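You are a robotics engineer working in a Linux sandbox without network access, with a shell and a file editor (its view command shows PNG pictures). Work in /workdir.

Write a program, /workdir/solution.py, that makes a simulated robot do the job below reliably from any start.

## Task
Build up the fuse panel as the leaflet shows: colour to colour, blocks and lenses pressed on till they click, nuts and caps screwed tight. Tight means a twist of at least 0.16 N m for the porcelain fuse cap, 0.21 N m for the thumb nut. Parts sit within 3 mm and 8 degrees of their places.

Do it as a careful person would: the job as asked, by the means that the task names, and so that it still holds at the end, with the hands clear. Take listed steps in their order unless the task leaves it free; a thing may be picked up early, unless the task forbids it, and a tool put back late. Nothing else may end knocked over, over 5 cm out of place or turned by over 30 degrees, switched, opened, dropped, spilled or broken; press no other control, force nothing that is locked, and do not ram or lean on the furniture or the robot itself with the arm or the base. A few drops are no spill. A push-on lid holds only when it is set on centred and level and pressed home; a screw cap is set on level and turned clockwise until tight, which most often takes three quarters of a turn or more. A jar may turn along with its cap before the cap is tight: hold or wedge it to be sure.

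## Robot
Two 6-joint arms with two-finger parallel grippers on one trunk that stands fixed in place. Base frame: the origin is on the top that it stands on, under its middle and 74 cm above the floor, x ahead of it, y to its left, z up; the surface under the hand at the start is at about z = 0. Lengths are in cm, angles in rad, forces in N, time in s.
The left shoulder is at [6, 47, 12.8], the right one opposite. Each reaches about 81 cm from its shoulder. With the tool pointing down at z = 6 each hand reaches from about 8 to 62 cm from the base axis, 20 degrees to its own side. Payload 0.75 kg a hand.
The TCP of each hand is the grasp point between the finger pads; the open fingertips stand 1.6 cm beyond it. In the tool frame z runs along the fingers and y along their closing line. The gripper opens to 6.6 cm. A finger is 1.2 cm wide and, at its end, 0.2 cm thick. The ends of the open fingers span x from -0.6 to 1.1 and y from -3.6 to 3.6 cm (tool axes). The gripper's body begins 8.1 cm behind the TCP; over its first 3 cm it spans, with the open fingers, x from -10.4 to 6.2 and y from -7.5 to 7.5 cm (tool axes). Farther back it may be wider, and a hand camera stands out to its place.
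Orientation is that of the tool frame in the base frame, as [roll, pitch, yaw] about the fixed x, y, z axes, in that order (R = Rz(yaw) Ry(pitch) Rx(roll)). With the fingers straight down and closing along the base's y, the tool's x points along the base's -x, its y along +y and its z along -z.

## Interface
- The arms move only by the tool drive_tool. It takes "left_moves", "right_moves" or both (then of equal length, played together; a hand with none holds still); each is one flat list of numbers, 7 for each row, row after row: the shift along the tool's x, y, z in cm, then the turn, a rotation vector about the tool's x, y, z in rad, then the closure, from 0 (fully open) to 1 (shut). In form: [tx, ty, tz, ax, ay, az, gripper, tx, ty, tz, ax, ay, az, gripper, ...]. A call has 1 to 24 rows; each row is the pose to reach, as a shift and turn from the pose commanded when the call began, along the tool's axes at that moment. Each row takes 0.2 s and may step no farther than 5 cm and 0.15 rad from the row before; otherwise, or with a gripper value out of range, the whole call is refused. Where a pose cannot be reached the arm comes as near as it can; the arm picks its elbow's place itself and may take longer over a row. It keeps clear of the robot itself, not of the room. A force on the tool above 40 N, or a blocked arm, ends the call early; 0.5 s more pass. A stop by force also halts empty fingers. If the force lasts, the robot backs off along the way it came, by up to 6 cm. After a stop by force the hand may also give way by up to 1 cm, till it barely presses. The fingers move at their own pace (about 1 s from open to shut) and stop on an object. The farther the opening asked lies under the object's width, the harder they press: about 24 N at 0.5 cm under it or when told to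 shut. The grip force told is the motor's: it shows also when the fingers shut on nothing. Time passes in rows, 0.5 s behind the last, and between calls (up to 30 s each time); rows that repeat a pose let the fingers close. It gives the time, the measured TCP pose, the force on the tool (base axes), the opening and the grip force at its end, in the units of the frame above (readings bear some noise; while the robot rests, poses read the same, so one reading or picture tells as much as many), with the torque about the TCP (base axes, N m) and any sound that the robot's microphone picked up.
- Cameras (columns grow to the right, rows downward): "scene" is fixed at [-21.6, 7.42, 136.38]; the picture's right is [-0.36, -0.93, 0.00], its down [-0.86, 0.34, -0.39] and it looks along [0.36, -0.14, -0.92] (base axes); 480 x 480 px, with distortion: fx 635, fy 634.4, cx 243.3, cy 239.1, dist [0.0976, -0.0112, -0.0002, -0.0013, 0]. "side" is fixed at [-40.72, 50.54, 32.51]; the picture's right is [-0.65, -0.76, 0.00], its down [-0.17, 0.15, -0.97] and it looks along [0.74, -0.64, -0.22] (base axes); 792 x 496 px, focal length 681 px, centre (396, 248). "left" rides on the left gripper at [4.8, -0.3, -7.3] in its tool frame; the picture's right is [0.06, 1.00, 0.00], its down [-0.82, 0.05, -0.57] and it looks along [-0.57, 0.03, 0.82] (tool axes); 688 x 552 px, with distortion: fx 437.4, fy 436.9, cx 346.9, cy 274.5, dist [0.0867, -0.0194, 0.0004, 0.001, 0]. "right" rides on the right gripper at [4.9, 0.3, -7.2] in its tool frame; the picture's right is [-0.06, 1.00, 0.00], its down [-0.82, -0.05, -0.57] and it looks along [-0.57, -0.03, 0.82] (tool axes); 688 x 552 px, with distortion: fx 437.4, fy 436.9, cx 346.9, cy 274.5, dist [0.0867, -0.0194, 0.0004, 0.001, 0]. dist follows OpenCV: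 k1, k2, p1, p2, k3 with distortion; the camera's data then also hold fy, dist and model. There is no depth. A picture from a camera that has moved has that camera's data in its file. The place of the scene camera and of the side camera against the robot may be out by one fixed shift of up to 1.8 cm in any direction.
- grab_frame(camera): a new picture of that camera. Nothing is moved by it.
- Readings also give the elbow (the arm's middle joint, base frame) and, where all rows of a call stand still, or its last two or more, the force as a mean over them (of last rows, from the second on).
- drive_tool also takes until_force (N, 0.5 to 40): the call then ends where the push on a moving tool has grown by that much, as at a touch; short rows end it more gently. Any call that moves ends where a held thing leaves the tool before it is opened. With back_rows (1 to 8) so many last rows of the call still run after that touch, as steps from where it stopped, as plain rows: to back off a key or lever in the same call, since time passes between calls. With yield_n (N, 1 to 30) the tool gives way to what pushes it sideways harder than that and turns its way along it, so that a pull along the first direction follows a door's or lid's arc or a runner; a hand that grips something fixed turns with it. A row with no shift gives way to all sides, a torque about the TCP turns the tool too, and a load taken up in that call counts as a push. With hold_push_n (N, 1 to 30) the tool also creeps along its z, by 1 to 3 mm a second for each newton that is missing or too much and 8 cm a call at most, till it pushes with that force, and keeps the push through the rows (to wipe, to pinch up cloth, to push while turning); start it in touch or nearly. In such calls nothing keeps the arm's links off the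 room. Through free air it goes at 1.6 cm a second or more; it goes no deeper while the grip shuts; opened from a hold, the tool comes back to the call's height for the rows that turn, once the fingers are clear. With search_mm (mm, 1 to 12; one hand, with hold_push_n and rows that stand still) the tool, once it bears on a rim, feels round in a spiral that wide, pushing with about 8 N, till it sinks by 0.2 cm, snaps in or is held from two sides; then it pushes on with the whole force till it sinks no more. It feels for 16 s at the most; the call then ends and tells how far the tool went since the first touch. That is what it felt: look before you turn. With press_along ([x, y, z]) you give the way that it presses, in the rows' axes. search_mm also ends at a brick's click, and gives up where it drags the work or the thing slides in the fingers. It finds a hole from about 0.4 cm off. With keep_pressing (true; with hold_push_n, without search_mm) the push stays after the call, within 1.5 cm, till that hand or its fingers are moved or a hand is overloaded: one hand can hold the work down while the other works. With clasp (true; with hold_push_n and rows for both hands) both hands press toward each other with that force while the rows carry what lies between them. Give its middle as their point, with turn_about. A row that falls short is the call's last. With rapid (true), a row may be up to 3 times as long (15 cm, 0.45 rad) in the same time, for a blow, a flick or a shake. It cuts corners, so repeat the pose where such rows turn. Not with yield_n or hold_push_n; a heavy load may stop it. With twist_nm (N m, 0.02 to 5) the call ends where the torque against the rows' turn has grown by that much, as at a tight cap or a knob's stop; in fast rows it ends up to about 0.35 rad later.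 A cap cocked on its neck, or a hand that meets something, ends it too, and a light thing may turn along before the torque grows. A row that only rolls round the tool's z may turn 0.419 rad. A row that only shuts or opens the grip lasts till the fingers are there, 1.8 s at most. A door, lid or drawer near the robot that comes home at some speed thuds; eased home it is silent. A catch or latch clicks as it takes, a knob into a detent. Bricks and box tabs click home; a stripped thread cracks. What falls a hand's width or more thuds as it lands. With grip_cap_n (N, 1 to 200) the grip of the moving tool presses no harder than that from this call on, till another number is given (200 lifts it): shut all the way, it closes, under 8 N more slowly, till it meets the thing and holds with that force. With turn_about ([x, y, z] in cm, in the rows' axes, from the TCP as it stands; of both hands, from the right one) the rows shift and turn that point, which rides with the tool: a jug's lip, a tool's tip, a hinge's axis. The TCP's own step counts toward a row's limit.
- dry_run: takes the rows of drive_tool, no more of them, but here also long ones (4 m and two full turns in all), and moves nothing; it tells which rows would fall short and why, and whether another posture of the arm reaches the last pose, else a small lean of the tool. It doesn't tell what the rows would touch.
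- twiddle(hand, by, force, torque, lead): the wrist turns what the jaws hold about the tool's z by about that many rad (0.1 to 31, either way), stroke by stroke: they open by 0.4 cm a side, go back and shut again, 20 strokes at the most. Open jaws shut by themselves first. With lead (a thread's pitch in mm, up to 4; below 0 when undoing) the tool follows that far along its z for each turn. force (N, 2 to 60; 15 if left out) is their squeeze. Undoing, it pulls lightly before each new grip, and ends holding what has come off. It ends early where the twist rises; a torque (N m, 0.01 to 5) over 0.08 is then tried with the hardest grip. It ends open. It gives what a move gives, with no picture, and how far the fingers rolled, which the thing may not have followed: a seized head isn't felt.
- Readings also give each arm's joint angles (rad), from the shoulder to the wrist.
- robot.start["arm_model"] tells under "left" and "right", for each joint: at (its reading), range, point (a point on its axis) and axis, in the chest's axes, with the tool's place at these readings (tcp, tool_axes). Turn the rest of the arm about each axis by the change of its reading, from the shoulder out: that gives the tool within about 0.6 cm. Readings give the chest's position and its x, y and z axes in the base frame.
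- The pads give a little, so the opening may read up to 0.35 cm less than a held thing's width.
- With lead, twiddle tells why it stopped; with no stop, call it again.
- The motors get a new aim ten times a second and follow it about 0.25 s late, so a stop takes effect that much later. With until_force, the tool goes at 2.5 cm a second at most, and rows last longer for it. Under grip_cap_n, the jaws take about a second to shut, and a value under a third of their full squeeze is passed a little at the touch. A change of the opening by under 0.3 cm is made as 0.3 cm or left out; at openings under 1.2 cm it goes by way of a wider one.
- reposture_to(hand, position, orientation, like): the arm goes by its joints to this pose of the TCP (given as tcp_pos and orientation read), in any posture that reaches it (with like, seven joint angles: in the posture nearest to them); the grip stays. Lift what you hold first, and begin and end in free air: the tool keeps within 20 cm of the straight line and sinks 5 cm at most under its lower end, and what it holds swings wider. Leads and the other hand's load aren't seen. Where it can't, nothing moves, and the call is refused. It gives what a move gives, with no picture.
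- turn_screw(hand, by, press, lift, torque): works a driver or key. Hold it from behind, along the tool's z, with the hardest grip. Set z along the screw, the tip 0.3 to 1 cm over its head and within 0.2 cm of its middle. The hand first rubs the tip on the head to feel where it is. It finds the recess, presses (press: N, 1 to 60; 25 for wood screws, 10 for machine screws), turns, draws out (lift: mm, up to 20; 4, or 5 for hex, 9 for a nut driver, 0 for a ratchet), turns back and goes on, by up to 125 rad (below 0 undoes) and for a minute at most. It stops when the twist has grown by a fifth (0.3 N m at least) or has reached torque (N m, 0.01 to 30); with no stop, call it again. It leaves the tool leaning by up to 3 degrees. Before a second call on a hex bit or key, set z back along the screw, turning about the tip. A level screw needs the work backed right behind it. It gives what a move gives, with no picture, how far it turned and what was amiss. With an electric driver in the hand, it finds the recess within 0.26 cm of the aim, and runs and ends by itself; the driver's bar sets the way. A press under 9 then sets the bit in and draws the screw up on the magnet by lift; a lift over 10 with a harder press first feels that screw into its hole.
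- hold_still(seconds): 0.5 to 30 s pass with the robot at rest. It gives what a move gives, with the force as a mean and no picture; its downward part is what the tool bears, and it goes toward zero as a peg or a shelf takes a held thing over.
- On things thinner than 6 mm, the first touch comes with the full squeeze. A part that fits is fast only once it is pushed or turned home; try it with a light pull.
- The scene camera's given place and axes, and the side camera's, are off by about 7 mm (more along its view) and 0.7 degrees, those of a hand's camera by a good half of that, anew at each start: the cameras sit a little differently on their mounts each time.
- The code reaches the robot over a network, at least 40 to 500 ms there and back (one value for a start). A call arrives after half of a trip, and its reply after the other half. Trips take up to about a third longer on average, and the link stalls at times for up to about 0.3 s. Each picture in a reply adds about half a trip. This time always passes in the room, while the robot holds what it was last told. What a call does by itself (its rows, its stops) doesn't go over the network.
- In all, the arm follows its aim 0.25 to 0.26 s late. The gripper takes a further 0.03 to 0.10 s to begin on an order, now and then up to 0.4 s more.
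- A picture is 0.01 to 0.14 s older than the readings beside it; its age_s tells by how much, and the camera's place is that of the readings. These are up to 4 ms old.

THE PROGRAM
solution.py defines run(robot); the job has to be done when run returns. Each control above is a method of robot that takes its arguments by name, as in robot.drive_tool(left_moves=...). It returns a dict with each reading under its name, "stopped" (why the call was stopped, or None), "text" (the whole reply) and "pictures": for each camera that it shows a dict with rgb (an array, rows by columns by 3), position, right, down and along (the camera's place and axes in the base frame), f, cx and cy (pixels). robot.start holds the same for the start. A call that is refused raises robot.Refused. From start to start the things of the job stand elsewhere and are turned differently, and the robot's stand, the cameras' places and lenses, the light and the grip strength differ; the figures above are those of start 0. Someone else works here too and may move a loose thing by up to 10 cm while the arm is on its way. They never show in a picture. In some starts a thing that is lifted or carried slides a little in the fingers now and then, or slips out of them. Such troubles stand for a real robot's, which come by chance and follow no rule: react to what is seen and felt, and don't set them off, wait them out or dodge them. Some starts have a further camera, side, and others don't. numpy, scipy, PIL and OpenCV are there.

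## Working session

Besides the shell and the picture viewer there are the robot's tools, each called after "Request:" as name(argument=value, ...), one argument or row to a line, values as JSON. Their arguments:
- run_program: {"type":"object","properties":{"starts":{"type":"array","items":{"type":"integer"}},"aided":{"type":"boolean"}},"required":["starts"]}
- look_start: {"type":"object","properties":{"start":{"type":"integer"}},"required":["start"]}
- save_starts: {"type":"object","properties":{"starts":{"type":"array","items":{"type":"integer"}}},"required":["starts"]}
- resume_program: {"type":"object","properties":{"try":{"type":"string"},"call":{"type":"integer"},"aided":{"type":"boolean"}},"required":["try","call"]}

Start 0 reads:
clock: 0.0
left_tcp_pos: [28.78, 0.08, 21.38]
left_orientation: [3.121, -0.011, 3.133]
left_force: [-0.4, 1.3, -1.1]
left_torque: [-0.02, 0.0, 0.03]
left_width: 6.61
left_finger_force: 0.0
left_joint angles: [1.119, 0.726, 0.0, 0.503, 0.002, 1.937, 1.11]
left_elbow: [16.59, 25.09, 31.29]
right_tcp_pos: [33.35, -37.45, 32.51]
right_orientation: [-3.135, -0.016, 3.14]
right_force: [0.5, -0.3, -0.9]
right_torque: [0.0, 0.01, 0.0]
right_width: 6.61
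right_finger_force: 0.1
right_joint angles: [0.337, -0.173, 0.0, 1.436, 0.0, 1.895, 0.337]
right_elbow: [6.7, -46.8, 43.4]
chest position: [0.0, 0.02, 12.79]
chest axes: [[1.0, 0.0, 0.0], [0.0, 1.0, 0.0], [0.0, 0.0, 1.0]]
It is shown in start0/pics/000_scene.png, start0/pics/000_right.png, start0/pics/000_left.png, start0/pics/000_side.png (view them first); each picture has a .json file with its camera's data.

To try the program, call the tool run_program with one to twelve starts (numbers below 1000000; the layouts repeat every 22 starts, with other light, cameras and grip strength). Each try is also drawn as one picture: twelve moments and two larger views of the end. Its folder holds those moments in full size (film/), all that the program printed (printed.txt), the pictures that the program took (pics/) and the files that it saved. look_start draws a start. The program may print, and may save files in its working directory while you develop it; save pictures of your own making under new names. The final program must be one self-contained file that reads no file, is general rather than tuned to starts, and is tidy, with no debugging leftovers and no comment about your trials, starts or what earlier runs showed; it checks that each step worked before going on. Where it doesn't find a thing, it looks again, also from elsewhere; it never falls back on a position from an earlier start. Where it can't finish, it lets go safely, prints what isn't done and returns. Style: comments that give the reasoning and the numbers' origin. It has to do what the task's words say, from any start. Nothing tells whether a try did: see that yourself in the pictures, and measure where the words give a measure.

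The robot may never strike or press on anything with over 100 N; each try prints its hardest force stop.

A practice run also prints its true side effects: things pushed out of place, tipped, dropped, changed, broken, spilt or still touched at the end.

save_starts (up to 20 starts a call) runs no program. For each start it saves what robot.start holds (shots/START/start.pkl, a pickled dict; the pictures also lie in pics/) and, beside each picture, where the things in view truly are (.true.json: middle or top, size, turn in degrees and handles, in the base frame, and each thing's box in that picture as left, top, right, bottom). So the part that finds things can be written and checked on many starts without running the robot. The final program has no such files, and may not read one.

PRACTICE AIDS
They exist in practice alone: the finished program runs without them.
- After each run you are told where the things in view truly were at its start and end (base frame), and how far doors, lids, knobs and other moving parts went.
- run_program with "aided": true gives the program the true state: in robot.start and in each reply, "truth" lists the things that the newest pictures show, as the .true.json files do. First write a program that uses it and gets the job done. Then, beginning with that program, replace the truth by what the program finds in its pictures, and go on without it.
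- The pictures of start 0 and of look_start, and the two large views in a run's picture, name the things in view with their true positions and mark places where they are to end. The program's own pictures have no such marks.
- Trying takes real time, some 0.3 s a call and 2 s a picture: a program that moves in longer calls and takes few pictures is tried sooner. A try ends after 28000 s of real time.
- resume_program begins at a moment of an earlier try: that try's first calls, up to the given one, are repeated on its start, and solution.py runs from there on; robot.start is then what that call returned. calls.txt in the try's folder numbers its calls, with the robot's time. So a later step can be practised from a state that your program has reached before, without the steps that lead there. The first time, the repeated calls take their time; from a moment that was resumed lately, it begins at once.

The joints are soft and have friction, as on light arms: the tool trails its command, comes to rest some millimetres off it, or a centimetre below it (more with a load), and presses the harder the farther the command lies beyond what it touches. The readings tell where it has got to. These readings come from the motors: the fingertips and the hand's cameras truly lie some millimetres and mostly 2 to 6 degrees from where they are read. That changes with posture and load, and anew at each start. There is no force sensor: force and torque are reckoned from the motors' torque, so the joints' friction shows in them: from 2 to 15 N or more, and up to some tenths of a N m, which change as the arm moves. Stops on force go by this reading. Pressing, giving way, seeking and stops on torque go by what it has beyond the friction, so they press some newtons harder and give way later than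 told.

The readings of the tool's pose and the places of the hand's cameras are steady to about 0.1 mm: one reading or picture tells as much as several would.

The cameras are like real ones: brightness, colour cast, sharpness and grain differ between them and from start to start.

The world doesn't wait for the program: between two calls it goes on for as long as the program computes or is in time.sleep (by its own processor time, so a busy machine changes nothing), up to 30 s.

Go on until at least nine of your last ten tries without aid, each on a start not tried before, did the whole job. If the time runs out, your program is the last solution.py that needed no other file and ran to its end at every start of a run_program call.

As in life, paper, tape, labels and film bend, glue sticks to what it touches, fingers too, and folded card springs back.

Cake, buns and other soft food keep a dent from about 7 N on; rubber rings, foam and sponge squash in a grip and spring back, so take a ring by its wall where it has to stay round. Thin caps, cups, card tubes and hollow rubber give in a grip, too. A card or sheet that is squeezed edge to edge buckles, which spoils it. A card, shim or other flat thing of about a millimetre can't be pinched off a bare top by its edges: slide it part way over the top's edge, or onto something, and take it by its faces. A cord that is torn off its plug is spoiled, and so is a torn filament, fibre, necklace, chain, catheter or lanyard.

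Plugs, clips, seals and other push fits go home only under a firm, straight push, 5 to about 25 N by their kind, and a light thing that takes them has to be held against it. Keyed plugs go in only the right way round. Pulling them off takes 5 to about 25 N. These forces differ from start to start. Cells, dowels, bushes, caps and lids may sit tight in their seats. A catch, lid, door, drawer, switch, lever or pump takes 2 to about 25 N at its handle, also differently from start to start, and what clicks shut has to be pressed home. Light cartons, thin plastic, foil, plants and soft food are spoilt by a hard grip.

```bash
cd /workdir; ls -laR . | head -50; cat start0/pics/*.json; nproc; free -g; python3 -c "import cv2, scipy, numpy; print(cv2.__version__, scipy.__version__, numpy.__version__)"; pip list 2>/dev/null | head -80
```

```text
.:
total 16
drwxr-xr-x  4 agent agent 4096 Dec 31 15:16 .
drwxr-xr-x 22 root  root  4096 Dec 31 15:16 ..
drwxr-xr-x  2 agent agent 4096 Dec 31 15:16 pics
drwxr-xr-x  3 agent agent 4096 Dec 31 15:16 start0

./pics:
total 8
drwxr-xr-x 2 agent agent 4096 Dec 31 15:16 .
drwxr-xr-x 4 agent agent 4096 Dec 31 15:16 ..

./start0:
total 12
drwxr-xr-x 3 agent agent 4096 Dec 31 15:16 .
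drwxr-xr-x 4 agent agent 4096 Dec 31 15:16 ..
drwxr-xr-x 2 agent agent 4096 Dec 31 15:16 pics

./start0/pics:
total 2040
drwxr-xr-x 2 agent agent   4096 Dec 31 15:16 .
drwxr-xr-x 3 agent agent   4096 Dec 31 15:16 ..
-rw-r--r-- 1 agent agent    269 Jan  1  1970 000_left.json
-rw-r--r-- 1 agent agent 480931 Jan  1  1970 000_left.png
-rw-r--r-- 1 agent agent    274 Jan  1  1970 000_right.json
-rw-r--r-- 1 agent agent 525764 Jan  1  1970 000_right.png
-rw-r--r-- 1 agent agent    272 Jan  1  1970 000_scene.json
-rw-r--r-- 1 agent agent 379362 Jan  1  1970 000_scene.png
-rw-r--r-- 1 agent agent    195 Jan  1  1970 000_side.json
-rw-r--r-- 1 agent agent 670543 Jan  1  1970 000_side.png
{"position": [24.1, -0.34, 28.81], "right": [-0.052, 0.9985, 0.0218], "down": [0.8227, 0.0304, 0.5677], "along": [0.5661, 0.0475, -0.823], "f": 437.4, "cx": 346.9, "cy": 274.5, "fy": 436.9, "dist": [0.0867, -0.0194, 0.0004, 0.001, 0], "model": "radial", "age_s": 0.031}{"position": [28.47, -37.03, 39.75], "right": [0.0606, 0.9981, -0.0069], "down": [0.8251, -0.0461, 0.563], "along": [0.5617, -0.0398, -0.8264], "f": 437.4, "cx": 346.9, "cy": 274.5, "fy": 436.9, "dist": [0.0867, -0.0194, 0.0004, 0.001, 0], "model": "radial", "age_s": 0.053}{"position": [-21.6, 7.42, 136.38], "right": [-0.3646, -0.9312, 0.0], "down": [-0.8566, 0.3354, -0.392], "along": [0.365, -0.1429, -0.92], "f": 635.0, "cx": 243.3, "cy": 239.1, "fy": 634.4, "dist": [0.0976, -0.0112, -0.0002, -0.0013, 0], "model": "radial", "age_s": 0.053}{"position": [-40.72, 50.54, 32.51], "right": [-0.652, -0.7582, 0.0], "down": [-0.1689, 0.1452, -0.9749], "along": [0.7392, -0.6356, -0.2228], "f": 681.4, "cx": 396.0, "cy": 248.0, "age_s": 0.08}2
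               total        used        free      shared  buff/cache   available
Mem:               3           0           3           0           0           3
Swap:              0           0           0
4.12.0 1.16.1 2.3.5
```

View /workdir/start0/pics/000_scene.png

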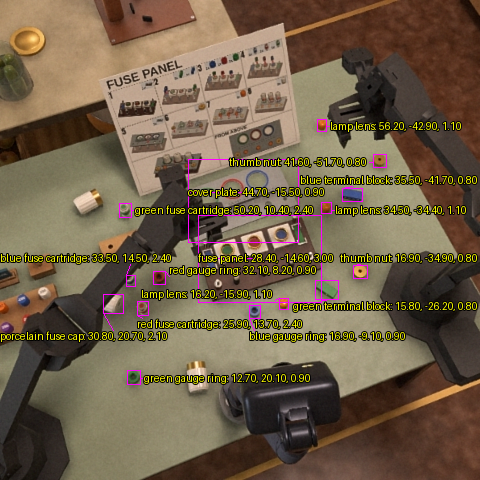

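View /workdir/start0/pics/000_right.png

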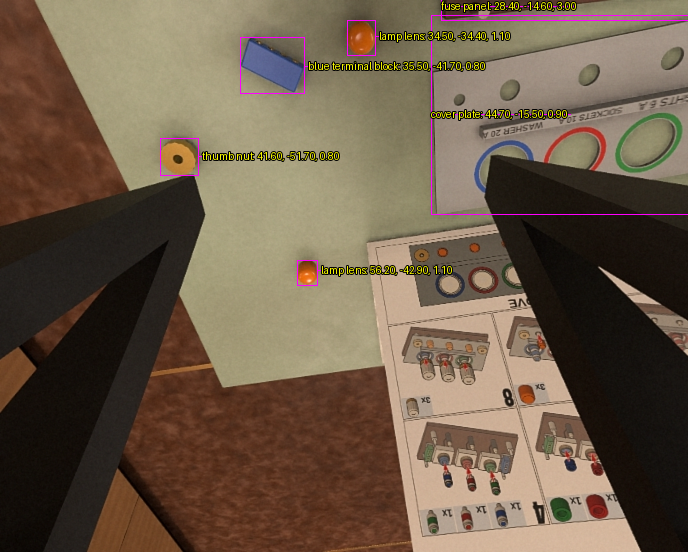

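View /workdir/start0/pics/000_left.png

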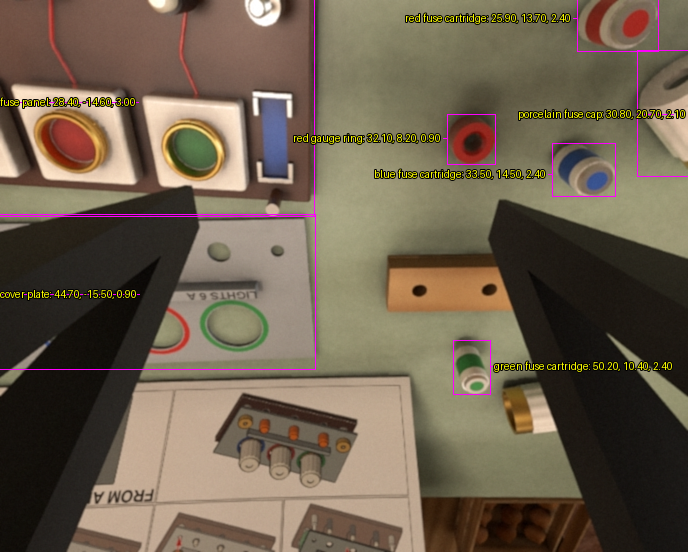

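View /workdir/start0/pics/000_side.png

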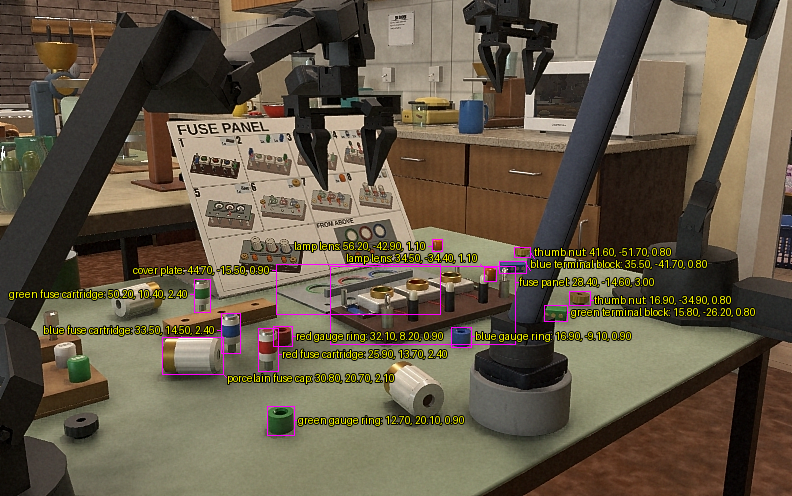

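Request:
save_starts(
  starts=[0,1,2,3,4,5,6,7,8,9,10,11,12,13,14,15,16,17,18,19],
)

```text
shots/0: start.pkl, pics/000_scene.true.json, pics/000_right.true.json, pics/000_left.true.json, pics/000_side.true.json
shots/1: start.pkl, pics/000_scene.true.json, pics/000_right.true.json, pics/000_left.true.json, pics/000_side.true.json
shots/2: start.pkl, pics/000_scene.true.json, pics/000_right.true.json, pics/000_left.true.json, pics/000_side.true.json
shots/3: start.pkl, pics/000_scene.true.json, pics/000_right.true.json, pics/000_left.true.json, pics/000_side.true.json
shots/4: start.pkl, pics/000_scene.true.json, pics/000_right.true.json, pics/000_left.true.json, pics/000_side.true.json
shots/5: start.pkl, pics/000_scene.true.json, pics/000_right.true.json, pics/000_left.true.json, pics/000_side.true.json
shots/6: start.pkl, pics/000_scene.true.json, pics/000_right.true.json, pics/000_left.true.json, pics/000_side.true.json
shots/7: start.pkl, pics/000_scene.true.json, pics/000_right.true.json, pics/000_left.true.json, pics/000_side.true.json
shots/8: start.pkl, pics/000_scene.true.json, pics/000_right.true.json, pics/000_left.true.json, pics/000_side.true.json
shots/9: start.pkl, pics/000_scene.true.json, pics/000_right.true.json, pics/000_left.true.json, pics/000_side.true.json
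shots/10: start.pkl, pics/000_scene.true.json, pics/000_right.true.json, pics/000_left.true.json, pics/000_side.true.json
shots/11: start.pkl, pics/000_scene.true.json, pics/000_right.true.json, pics/000_left.true.json, pics/000_side.true.json
shots/12: start.pkl, pics/000_scene.true.json, pics/000_right.true.json, pics/000_left.true.json, pics/000_side.true.json
shots/13: start.pkl, pics/000_scene.true.json, pics/000_right.true.json, pics/000_left.true.json, pics/000_side.true.json
shots/14: start.pkl, pics/000_scene.true.json, pics/000_right.true.json, pics/000_left.true.json, pics/000_side.true.json
shots/15: start.pkl, pics/000_scene.true.json, pics/000_right.true.json, pics/000_left.true.json, pics/000_side.true.json
shots/16: start.pkl, pics/000_scene.true.json, pics/000_right.true.json, pics/000_left.true.json, pics/000_side.true.json
shots/17: start.pkl, pics/000_scene.true.json, pics/000_right.true.json, pics/000_left.true.json, pics/000_side.true.json
shots/18: start.pkl, pics/000_scene.true.json, pics/000_right.true.json, pics/000_left.true.json, pics/000_side.true.json
shots/19: start.pkl, pics/000_scene.true.json, pics/000_right.true.json, pics/000_left.true.json, pics/000_side.true.json
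```

Request:
save_starts(
  starts=[20,21,22,23,24,25,26,27,28,29,30,31,32,33,34,35,36,37,38,39],
)

```text
shots/20: start.pkl, pics/000_scene.true.json, pics/000_right.true.json, pics/000_left.true.json, pics/000_side.true.json
shots/21: start.pkl, pics/000_scene.true.json, pics/000_right.true.json, pics/000_left.true.json, pics/000_side.true.json
shots/22: start.pkl, pics/000_scene.true.json, pics/000_right.true.json, pics/000_left.true.json, pics/000_side.true.json
shots/23: start.pkl, pics/000_scene.true.json, pics/000_right.true.json, pics/000_left.true.json, pics/000_side.true.json
shots/24: start.pkl, pics/000_scene.true.json, pics/000_right.true.json, pics/000_left.true.json, pics/000_side.true.json
shots/25: start.pkl, pics/000_scene.true.json, pics/000_right.true.json, pics/000_left.true.json, pics/000_side.true.json
shots/26: start.pkl, pics/000_scene.true.json, pics/000_right.true.json, pics/000_left.true.json, pics/000_side.true.json
shots/27: start.pkl, pics/000_scene.true.json, pics/000_right.true.json, pics/000_left.true.json, pics/000_side.true.json
shots/28: start.pkl, pics/000_scene.true.json, pics/000_right.true.json, pics/000_left.true.json, pics/000_side.true.json
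shots/29: start.pkl, pics/000_scene.true.json, pics/000_right.true.json, pics/000_left.true.json, pics/000_side.true.json
shots/30: start.pkl, pics/000_scene.true.json, pics/000_right.true.json, pics/000_left.true.json, pics/000_side.true.json
shots/31: start.pkl, pics/000_scene.true.json, pics/000_right.true.json, pics/000_left.true.json, pics/000_side.true.json
shots/32: start.pkl, pics/000_scene.true.json, pics/000_right.true.json, pics/000_left.true.json, pics/000_side.true.json
shots/33: start.pkl, pics/000_scene.true.json, pics/000_right.true.json, pics/000_left.true.json, pics/000_side.true.json
shots/34: start.pkl, pics/000_scene.true.json, pics/000_right.true.json, pics/000_left.true.json, pics/000_side.true.json
shots/35: start.pkl, pics/000_scene.true.json, pics/000_right.true.json, pics/000_left.true.json, pics/000_side.true.json
shots/36: start.pkl, pics/000_scene.true.json, pics/000_right.true.json, pics/000_left.true.json, pics/000_side.true.json
shots/37: start.pkl, pics/000_scene.true.json, pics/000_right.true.json, pics/000_left.true.json, pics/000_side.true.json
shots/38: start.pkl, pics/000_scene.true.json, pics/000_right.true.json, pics/000_left.true.json, pics/000_side.true.json
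shots/39: start.pkl, pics/000_scene.true.json, pics/000_right.true.json, pics/000_left.true.json, pics/000_side.true.json
```

```bash
cd /workdir; ls shots/0 shots/0/pics; cat shots/0/pics/000_scene.true.json; echo; python3 -c "
import pickle
s=pickle.load(open('shots/0/start.pkl','rb'))
for k,v in s.items():
    if k=='pictures':
        for c,p in v.items(): print(c,{a:(b if a!='rgb' else b.shape) for a,b in p.items()})
    else: print(k,':',v)
"; which gcc g++ clang cc; python3 -c "import torch" ; python3 -c "import sklearn"; python3 -c "import numba"; python3 -c "import matplotlib"; python3 --version; python3 -c "help('modules')" 2>/dev/null | tail -80
```

```text
shots/0:
pics
start.pkl

shots/0/pics:
000_left.json
000_left.png
000_left.true.json
000_right.json
000_right.png
000_right.true.json
000_scene.json
000_scene.png
000_scene.true.json
000_side.json
000_side.png
000_side.true.json
{"time_s": 0.0, "things": [{"name": "fuse panel", "centre": [28.4, -14.6, 3.0], "size": [26.0, 13.6, 6.0], "yaw": -94.0, "tilt": 0, "foot_top_z": [0.0, 6.0], "box": [198, 215, 321, 302]}, {"name": "cover plate", "centre": [44.7, -15.5, 0.9], "size": [26.0, 13.6, 1.7], "yaw": -89.0, "tilt": 0, "foot_top_z": [0.0, 1.7], "box": [188, 159, 298, 242]}, {"name": "green gauge ring", "centre": [12.7, 20.1, 0.9], "size": [2.5, 2.5, 1.8], "yaw": 85.0, "tilt": 0, "foot_top_z": [0.0, 1.8], "box": [127, 370, 140, 384]}, {"name": "green fuse cartridge", "centre": [50.2, 10.4, 2.4], "size": [2.1, 2.1, 4.8], "yaw": 116.0, "tilt": 0, "foot_top_z": [0.0, 4.8], "box": [119, 203, 131, 217]}, {"name": "red gauge ring", "centre": [32.1, 8.2, 0.9], "size": [2.5, 2.5, 1.8], "yaw": 140.0, "tilt": 0, "foot_top_z": [0.0, 1.8], "box": [153, 271, 165, 284]}, {"name": "red fuse cartridge", "centre": [25.9, 13.7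, 2.4], "size": [2.1, 2.1, 4.8], "yaw": 26.0, "tilt": 0, "foot_top_z": [0.0, 4.8], "box": [137, 301, 148, 315]}, {"name": "blue gauge ring", "centre": [16.9, -9.1, 0.9], "size": [2.5, 2.5, 1.8], "yaw": -59.0, "tilt": 0, "foot_top_z": [0.0, 1.8], "box": [249, 305, 260, 318]}, {"name": "blue fuse cartridge", "centre": [33.5, 14.5, 2.4], "size": [2.1, 2.1, 4.8], "yaw": -45.0, "tilt": 0, "foot_top_z": [0.0, 4.8], "box": [126, 275, 135, 286]}, {"name": "blue terminal block", "centre": [35.5, -41.7, 0.8], "size": [1.5, 4.6, 2.1], "yaw": -34.0, "tilt": 90, "foot_top_z": [0.0, 1.5], "box": [342, 188, 362, 201]}, {"name": "green terminal block", "centre": [15.8, -26.2, 0.8], "size": [1.5, 4.6, 2.1], "yaw": -56.0, "tilt": 90, "foot_top_z": [0.0, 1.5], "box": [315, 280, 338, 299]}, {"name": "thumb nut", "centre": [41.6, -51.7, 0.8], "size": [3.0, 3.0, 1.5], "yaw": 23.0, "tilt": 0, "foot_top_z": [0.0, 1.5], "box": [373, 154, 386, 167]}, {"name": "thumb nut", "centre": [16.9, -34.9, 0.8], "size": [3.0, 3.0, 1.5], "yaw": -18.0, "tilt": 0, "foot_top_z": [0.0, 1.5], "box": [353, 265, 367, 278]}, {"name": "lamp lens", "centre": [16.2, -15.9, 1.1], "size": [2.1, 2.1, 2.1], "yaw": -72.0, "tilt": 0, "foot_top_z": [0.0, 2.1], "box": [279, 298, 288, 309]}, {"name": "lamp lens", "centre": [34.5, -34.4, 1.1], "size": [2.1, 2.1, 2.1], "yaw": 15.0, "tilt": 0, "foot_top_z": [0.0, 2.1], "box": [321, 202, 331, 213]}, {"name": "lamp lens", "centre": [56.2, -42.9, 1.1], "size": [2.1, 2.1, 2.1], "yaw": -95.0, "tilt": 0, "foot_top_z": [0.0, 2.1], "box": [317, 119, 326, 131]}, {"name": "porcelain fuse cap", "centre": [30.8, 20.7, 2.1], "size": [4.2, 4.2, 5.8], "yaw": -132.0, "tilt": 90, "foot_top_z": [0.0, 4.2], "box": [103, 294, 123, 313]}]}
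stopped : None
text : clock: 0.0
left_tcp_pos: [28.78, 0.08, 21.38]
left_orientation: [3.121, -0.011, 3.133]
left_force: [-0.4, 1.3, -1.1]
left_torque: [-0.02, 0.0, 0.03]
left_width: 6.61
left_finger_force: 0.0
left_joint angles: [1.119, 0.726, 0.0, 0.503, 0.002, 1.937, 1.11]
left_elbow: [16.59, 25.09, 31.29]
right_tcp_pos: [33.35, -37.45, 32.51]
right_orientation: [-3.135, -0.016, 3.14]
right_force: [0.5, -0.3, -0.9]
right_torque: [0.0, 0.01, 0.0]
right_width: 6.61
right_finger_force: 0.1
right_joint angles: [0.337, -0.173, 0.0, 1.436, 0.0, 1.895, 0.337]
right_elbow: [6.7, -46.8, 43.4]
chest position: [0.0, 0.02, 12.79]
chest axes: [[1.0, 0.0, 0.0], [0.0, 1.0, 0.0], [0.0, 0.0, 1.0]]
clock : 0.0
left_tcp_pos : [28.78, 0.08, 21.38]
left_orientation : [3.121, -0.011, 3.133]
left_force : [-0.4, 1.3, -1.1]
left_torque : [-0.02, 0.0, 0.03]
left_width : 6.61
left_finger_force : 0.0
left_joint angles : [1.119, 0.726, 0.0, 0.503, 0.002, 1.937, 1.11]
left_elbow : [16.59, 25.09, 31.29]
right_tcp_pos : [33.35, -37.45, 32.51]
right_orientation : [-3.135, -0.016, 3.14]
right_force : [0.5, -0.3, -0.9]
right_torque : [0.0, 0.01, 0.0]
right_width : 6.61
right_finger_force : 0.1
right_joint angles : [0.337, -0.173, 0.0, 1.436, 0.0, 1.895, 0.337]
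right_elbow : [6.7, -46.8, 43.4]
chest position : [0.0, 0.02, 12.79]
chest axes : [[1.0, 0.0, 0.0], [0.0, 1.0, 0.0], [0.0, 0.0, 1.0]]
scene {'position': array([-21.6 ,   7.42, 136.38]), 'right': array([-0.3646, -0.9312,  0.    ]), 'down': array([-0.8566,  0.3354, -0.392 ]), 'along': array([ 0.365 , -0.1429, -0.92  ]), 'f': 635.0, 'cx': 243.3, 'cy': 239.1, 'fy': 634.4, 'dist': array([ 0.0976, -0.0112, -0.0002, -0.0013,  0.    ]), 'model': 'radial', 'age_s': 0.053, 'rgb': (480, 480, 3)}
right {'position': array([ 28.47, -37.03,  39.75]), 'right': array([ 0.0606,  0.9981, -0.0069]), 'down': array([ 0.8251, -0.0461,  0.563 ]), 'along': array([ 0.5617, -0.0398, -0.8264]), 'f': 437.4, 'cx': 346.9, 'cy': 274.5, 'fy': 436.9, 'dist': array([ 0.0867, -0.0194,  0.0004,  0.001 ,  0.    ]), 'model': 'radial', 'age_s': 0.053, 'rgb': (552, 688, 3)}
left {'position': array([24.1 , -0.34, 28.81]), 'right': array([-0.052 ,  0.9985,  0.0218]), 'down': array([0.8227, 0.0304, 0.5677]), 'along': array([ 0.5661,  0.0475, -0.823 ]), 'f': 437.4, 'cx': 346.9, 'cy': 274.5, 'fy': 436.9, 'dist': array([ 0.0867, -0.0194,  0.0004,  0.001 ,  0.    ]), 'model': 'radial', 'age_s': 0.031, 'rgb': (552, 688, 3)}
side {'position': array([-40.72,  50.54,  32.51]), 'right': array([-0.652 , -0.7582,  0.    ]), 'down': array([-0.1689,  0.1452, -0.9749]), 'along': array([ 0.7392, -0.6356, -0.2228]), 'f': 681.4, 'cx': 396.0, 'cy': 248.0, 'age_s': 0.08, 'rgb': (496, 792, 3)}
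arm_model : {'left': {'at': [1.11876, 0.72553, 0.0, 0.50318, 0.00122, 1.93679, 1.11003], 'range': [[-3.05433, 3.05433], [-1.81514, 1.22173], [0.0, 0.0], [0.03491, 3.10669], [-3.05433, 3.05433], [-1.8326, 2.19911], [-3.05433, 3.05433]], 'point': [[6.0, 47.0, -4.8], [6.0, 47.0, 0.0], [6.0, 47.0, 0.0], [16.64, 25.09, 18.5], [24.87, 8.14, 25.21], [28.99, -0.33, 28.57], [28.87, -0.11, 18.09]], 'axis': [[0.0, 0.0, -1.0], [0.8995, 0.4369, 0.0], [0.0, 0.0, 0.0], [0.8995, 0.4369, 0.0], [-0.4115, 0.8474, -0.3356], [0.8997, 0.4365, -0.0012], [0.0115, -0.0209, 0.9997]], 'slides': [False, False, False, False, False, False, False], 'tcp': [28.77, 0.08, 8.6], 'tool_axes': [[-0.9999, 0.0082, 0.0109], [0.0084, 0.9997, 0.0208], [-0.0107, 0.0209, -0.9997]]}, 'right': {'at': [0.3365, -0.17261, 0.0, 1.43588, -0.00052, 1.89578, 0.33685], 'range': [[-3.05433, 3.05433], [-1.81514, 1.22173], [0.0, 0.0], [0.03491, 3.10669], [-3.05433, 3.05433], [-1.8326, 2.19911], [-3.05433, 3.05433]], 'point': [[6.0, -47.0, -4.8], [6.0, -47.0, 0.0], [6.0, -47.0, 0.0], [6.68, -46.76, 30.58], [24.67, -40.47, 36.63], [33.67, -37.32, 39.66], [33.49, -37.39, 29.18]], 'axis': [[0.0, 0.0, 1.0], [-0.3301, 0.9439, 0.0], [0.0, 0.0, 0.0], [-0.3301, 0.9439, 0.0], [0.8997, 0.3146, 0.3026], [-0.33, 0.944, -0.0005], [-0.0164, -0.0063, -0.9998]], 'slides': [False, False, False, False, False, False, False], 'tcp': [33.35, -37.45, 19.69], 'tool_axes': [[-0.9999, 0.0015, 0.0156], [0.0014, 1.0, -0.0063], [-0.0157, -0.0063, -0.9999]]}}
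Python 3.13.15
__future__          _string             fileinput           resource
__hello__           _strptime           fnmatch             rlcompleter
__phello__          _struct             fractions           robot_link
_abc                _suggestions        fsspec              runpy
_aix_support        _symtable           ftplib              sched
_android_support    _sysconfig          functools           scipy
_apple_support      _sysconfigdata__linux_x86_64-linux-gnu gc                  secrets
_ast                _testbuffer         genericpath         select
_asyncio            _testcapi           getopt              selectors
_bisect             _testclinic         getpass             shelve
_blake2             _testclinic_limited gettext             shlex
_bz2                _testexternalinspection glfw                shutil
_codecs             _testimportmultiple glob                signal
_codecs_cn          _testinternalcapi   graphlib            site
_codecs_hk          _testlimitedcapi    grp                 smtplib
_codecs_iso2022     _testmultiphase     gzip                socket
_codecs_jp          _testsinglephase    hashlib             socketserver
_codecs_kr          _thread             heapq               sqlite3
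_codecs_tw          _threading_local    hmac                sre_compile
_collections        _tokenize           html                sre_constants
_collections_abc    _tracemalloc        http                sre_parse
_colorize           _typing             idlelib             ssl
_compat_pickle      _uuid               imaplib             stat
_compression        _warnings           importlib           statistics
_contextvars        _weakref            importlib_resources string
_csv                _weakrefset         inspect             stringprep
_ctypes             _xxtestfuzz         io                  struct
_ctypes_test        _zoneinfo           ipaddress           subprocess
_curses             abc                 itertools           symtable
_curses_panel       absl                json                sys
_datetime           antigravity         keyword             sysconfig
_dbm                argparse            linecache           syslog
_decimal            array               locale              tabnanny
_elementtree        ast                 logging             tarfile
_functools          asyncio             lzma                tempfile
_gdbm               atexit              mailbox             termios
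_hashlib            base64              marshal             test
_heapq              bdb                 math                textwrap
_imp                binascii            mimetypes           this
_interpchannels     bisect              mmap                threading
_interpqueues       builtins            modulefinder        time
_interpreters       bz2                 mujoco              timeit
_io                 cProfile            multiprocessing     tkinter
_ios_support        calendar            netrc               token
_json               cmath               ntpath              tokenize
_locale             cmd                 nturl2path          tomllib
_lsprof             code                numbers             trace
_lzma               codecs              numpy               traceback
_markupbase         codeop              opcode              tracemalloc
_md5                collections         operator            tty
_multibytecodec     colorsys            optparse            turtle
_multiprocessing    compileall          os                  turtledemo
_opcode             concurrent          pathlib             types
_opcode_metadata    configparser        pdb                 typing
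_operator           contextlib          pickle              typing_extensions
_osx_support        contextvars         pickletools         unicodedata
_pickle             copy                pkgutil             unittest
_posixshmem         copyreg             platform            urllib
_posixsubprocess    csv                 plistlib            uuid
_py_abc             ctypes              poplib              venv
_pydatetime         curses              posix               warnings
_pydecimal          cv2                 posixpath           wave
_pyio               dataclasses         pprint              weakref
_pylong             datetime            profile             webbrowser
_pyrepl             dbm                 pstats              wsgiref
_queue              decimal             pty                 xml
_random             difflib             pwd                 xmlrpc
_sha1               dis                 py_compile          xxlimited
_sha2               doctest             pyclbr              xxlimited_35
_sha3               email               pydoc               xxsubtype
_signal             encodings           pydoc_data          zipapp
_sitebuiltins       ensurepip           pyexpat             zipfile
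_socket             enum                queue               zipimport
_sqlite3            errno               quopri              zipp
_sre                etils               random              zlib
_ssl                faulthandler        re                  zoneinfo

Enter any module name to get more help.  Or, type "modules spam" to search
for modules whose name or summary contain the string "spam".
which: no gcc in (/usr/local/sbin:/usr/local/bin:/usr/sbin:/usr/bin:/sbin:/bin)
which: no g++ in (/usr/local/sbin:/usr/local/bin:/usr/sbin:/usr/bin:/sbin:/bin)
which: no clang in (/usr/local/sbin:/usr/local/bin:/usr/sbin:/usr/bin:/sbin:/bin)
which: no cc in (/usr/local/sbin:/usr/local/bin:/usr/sbin:/usr/bin:/sbin:/bin)
Traceback (most recent call last):
  File "<string>", line 1, in <module>
    import torch
ModuleNotFoundError: No module named 'torch'
Traceback (most recent call last):
  File "<string>", line 1, in <module>
    import sklearn
ModuleNotFoundError: No module named 'sklearn'
Traceback (most recent call last):
  File "<string>", line 1, in <module>
    import numba
ModuleNotFoundError: No module named 'numba'
Traceback (most recent call last):
  File "<string>", line 1, in <module>
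    import matplotlib
ModuleNotFoundError: No module named 'matplotlib'
```

```bash
cd /workdir; mkdir -p v dev; cat > dev/mont.py <<'E'
import cv2, numpy as np, sys
def mont(files, cols, out, scale=1.0, labels=None):
    ims=[cv2.imread(f) if isinstance(f,str) else f for f in files]
    h=max(i.shape[0] for i in ims); w=max(i.shape[1] for i in ims)
    rows=(len(ims)+cols-1)//cols
    M=np.zeros((rows*h,cols*w,3),np.uint8)
    for k,i in enumerate(ims):
        i=i.copy()
        if labels: cv2.putText(i,str(labels[k]),(4,18),0,0.6,(0,255,255),2)
        M[k//cols*h:k//cols*h+i.shape[0],k%cols*w:k%cols*w+i.shape[1]]=i
    if scale!=1: M=cv2.resize(M,None,fx=scale,fy=scale,interpolation=cv2.INTER_AREA if scale<1 else cv2.INTER_CUBIC)
    cv2.imwrite(out,M)
E
cd dev; python3 -c "
from mont import *
mont([f'../shots/{i}/pics/000_scene.png' for i in range(12)],4,'../v/m1.png',labels=list(range(12)))
mont([f'../shots/{i}/pics/000_scene.png' for i in range(12,24)],4,'../v/m2.png',labels=list(range(12,24)))
"; ls ../shots/*/pics/000_side.png | wc -l
```

```text
40
```

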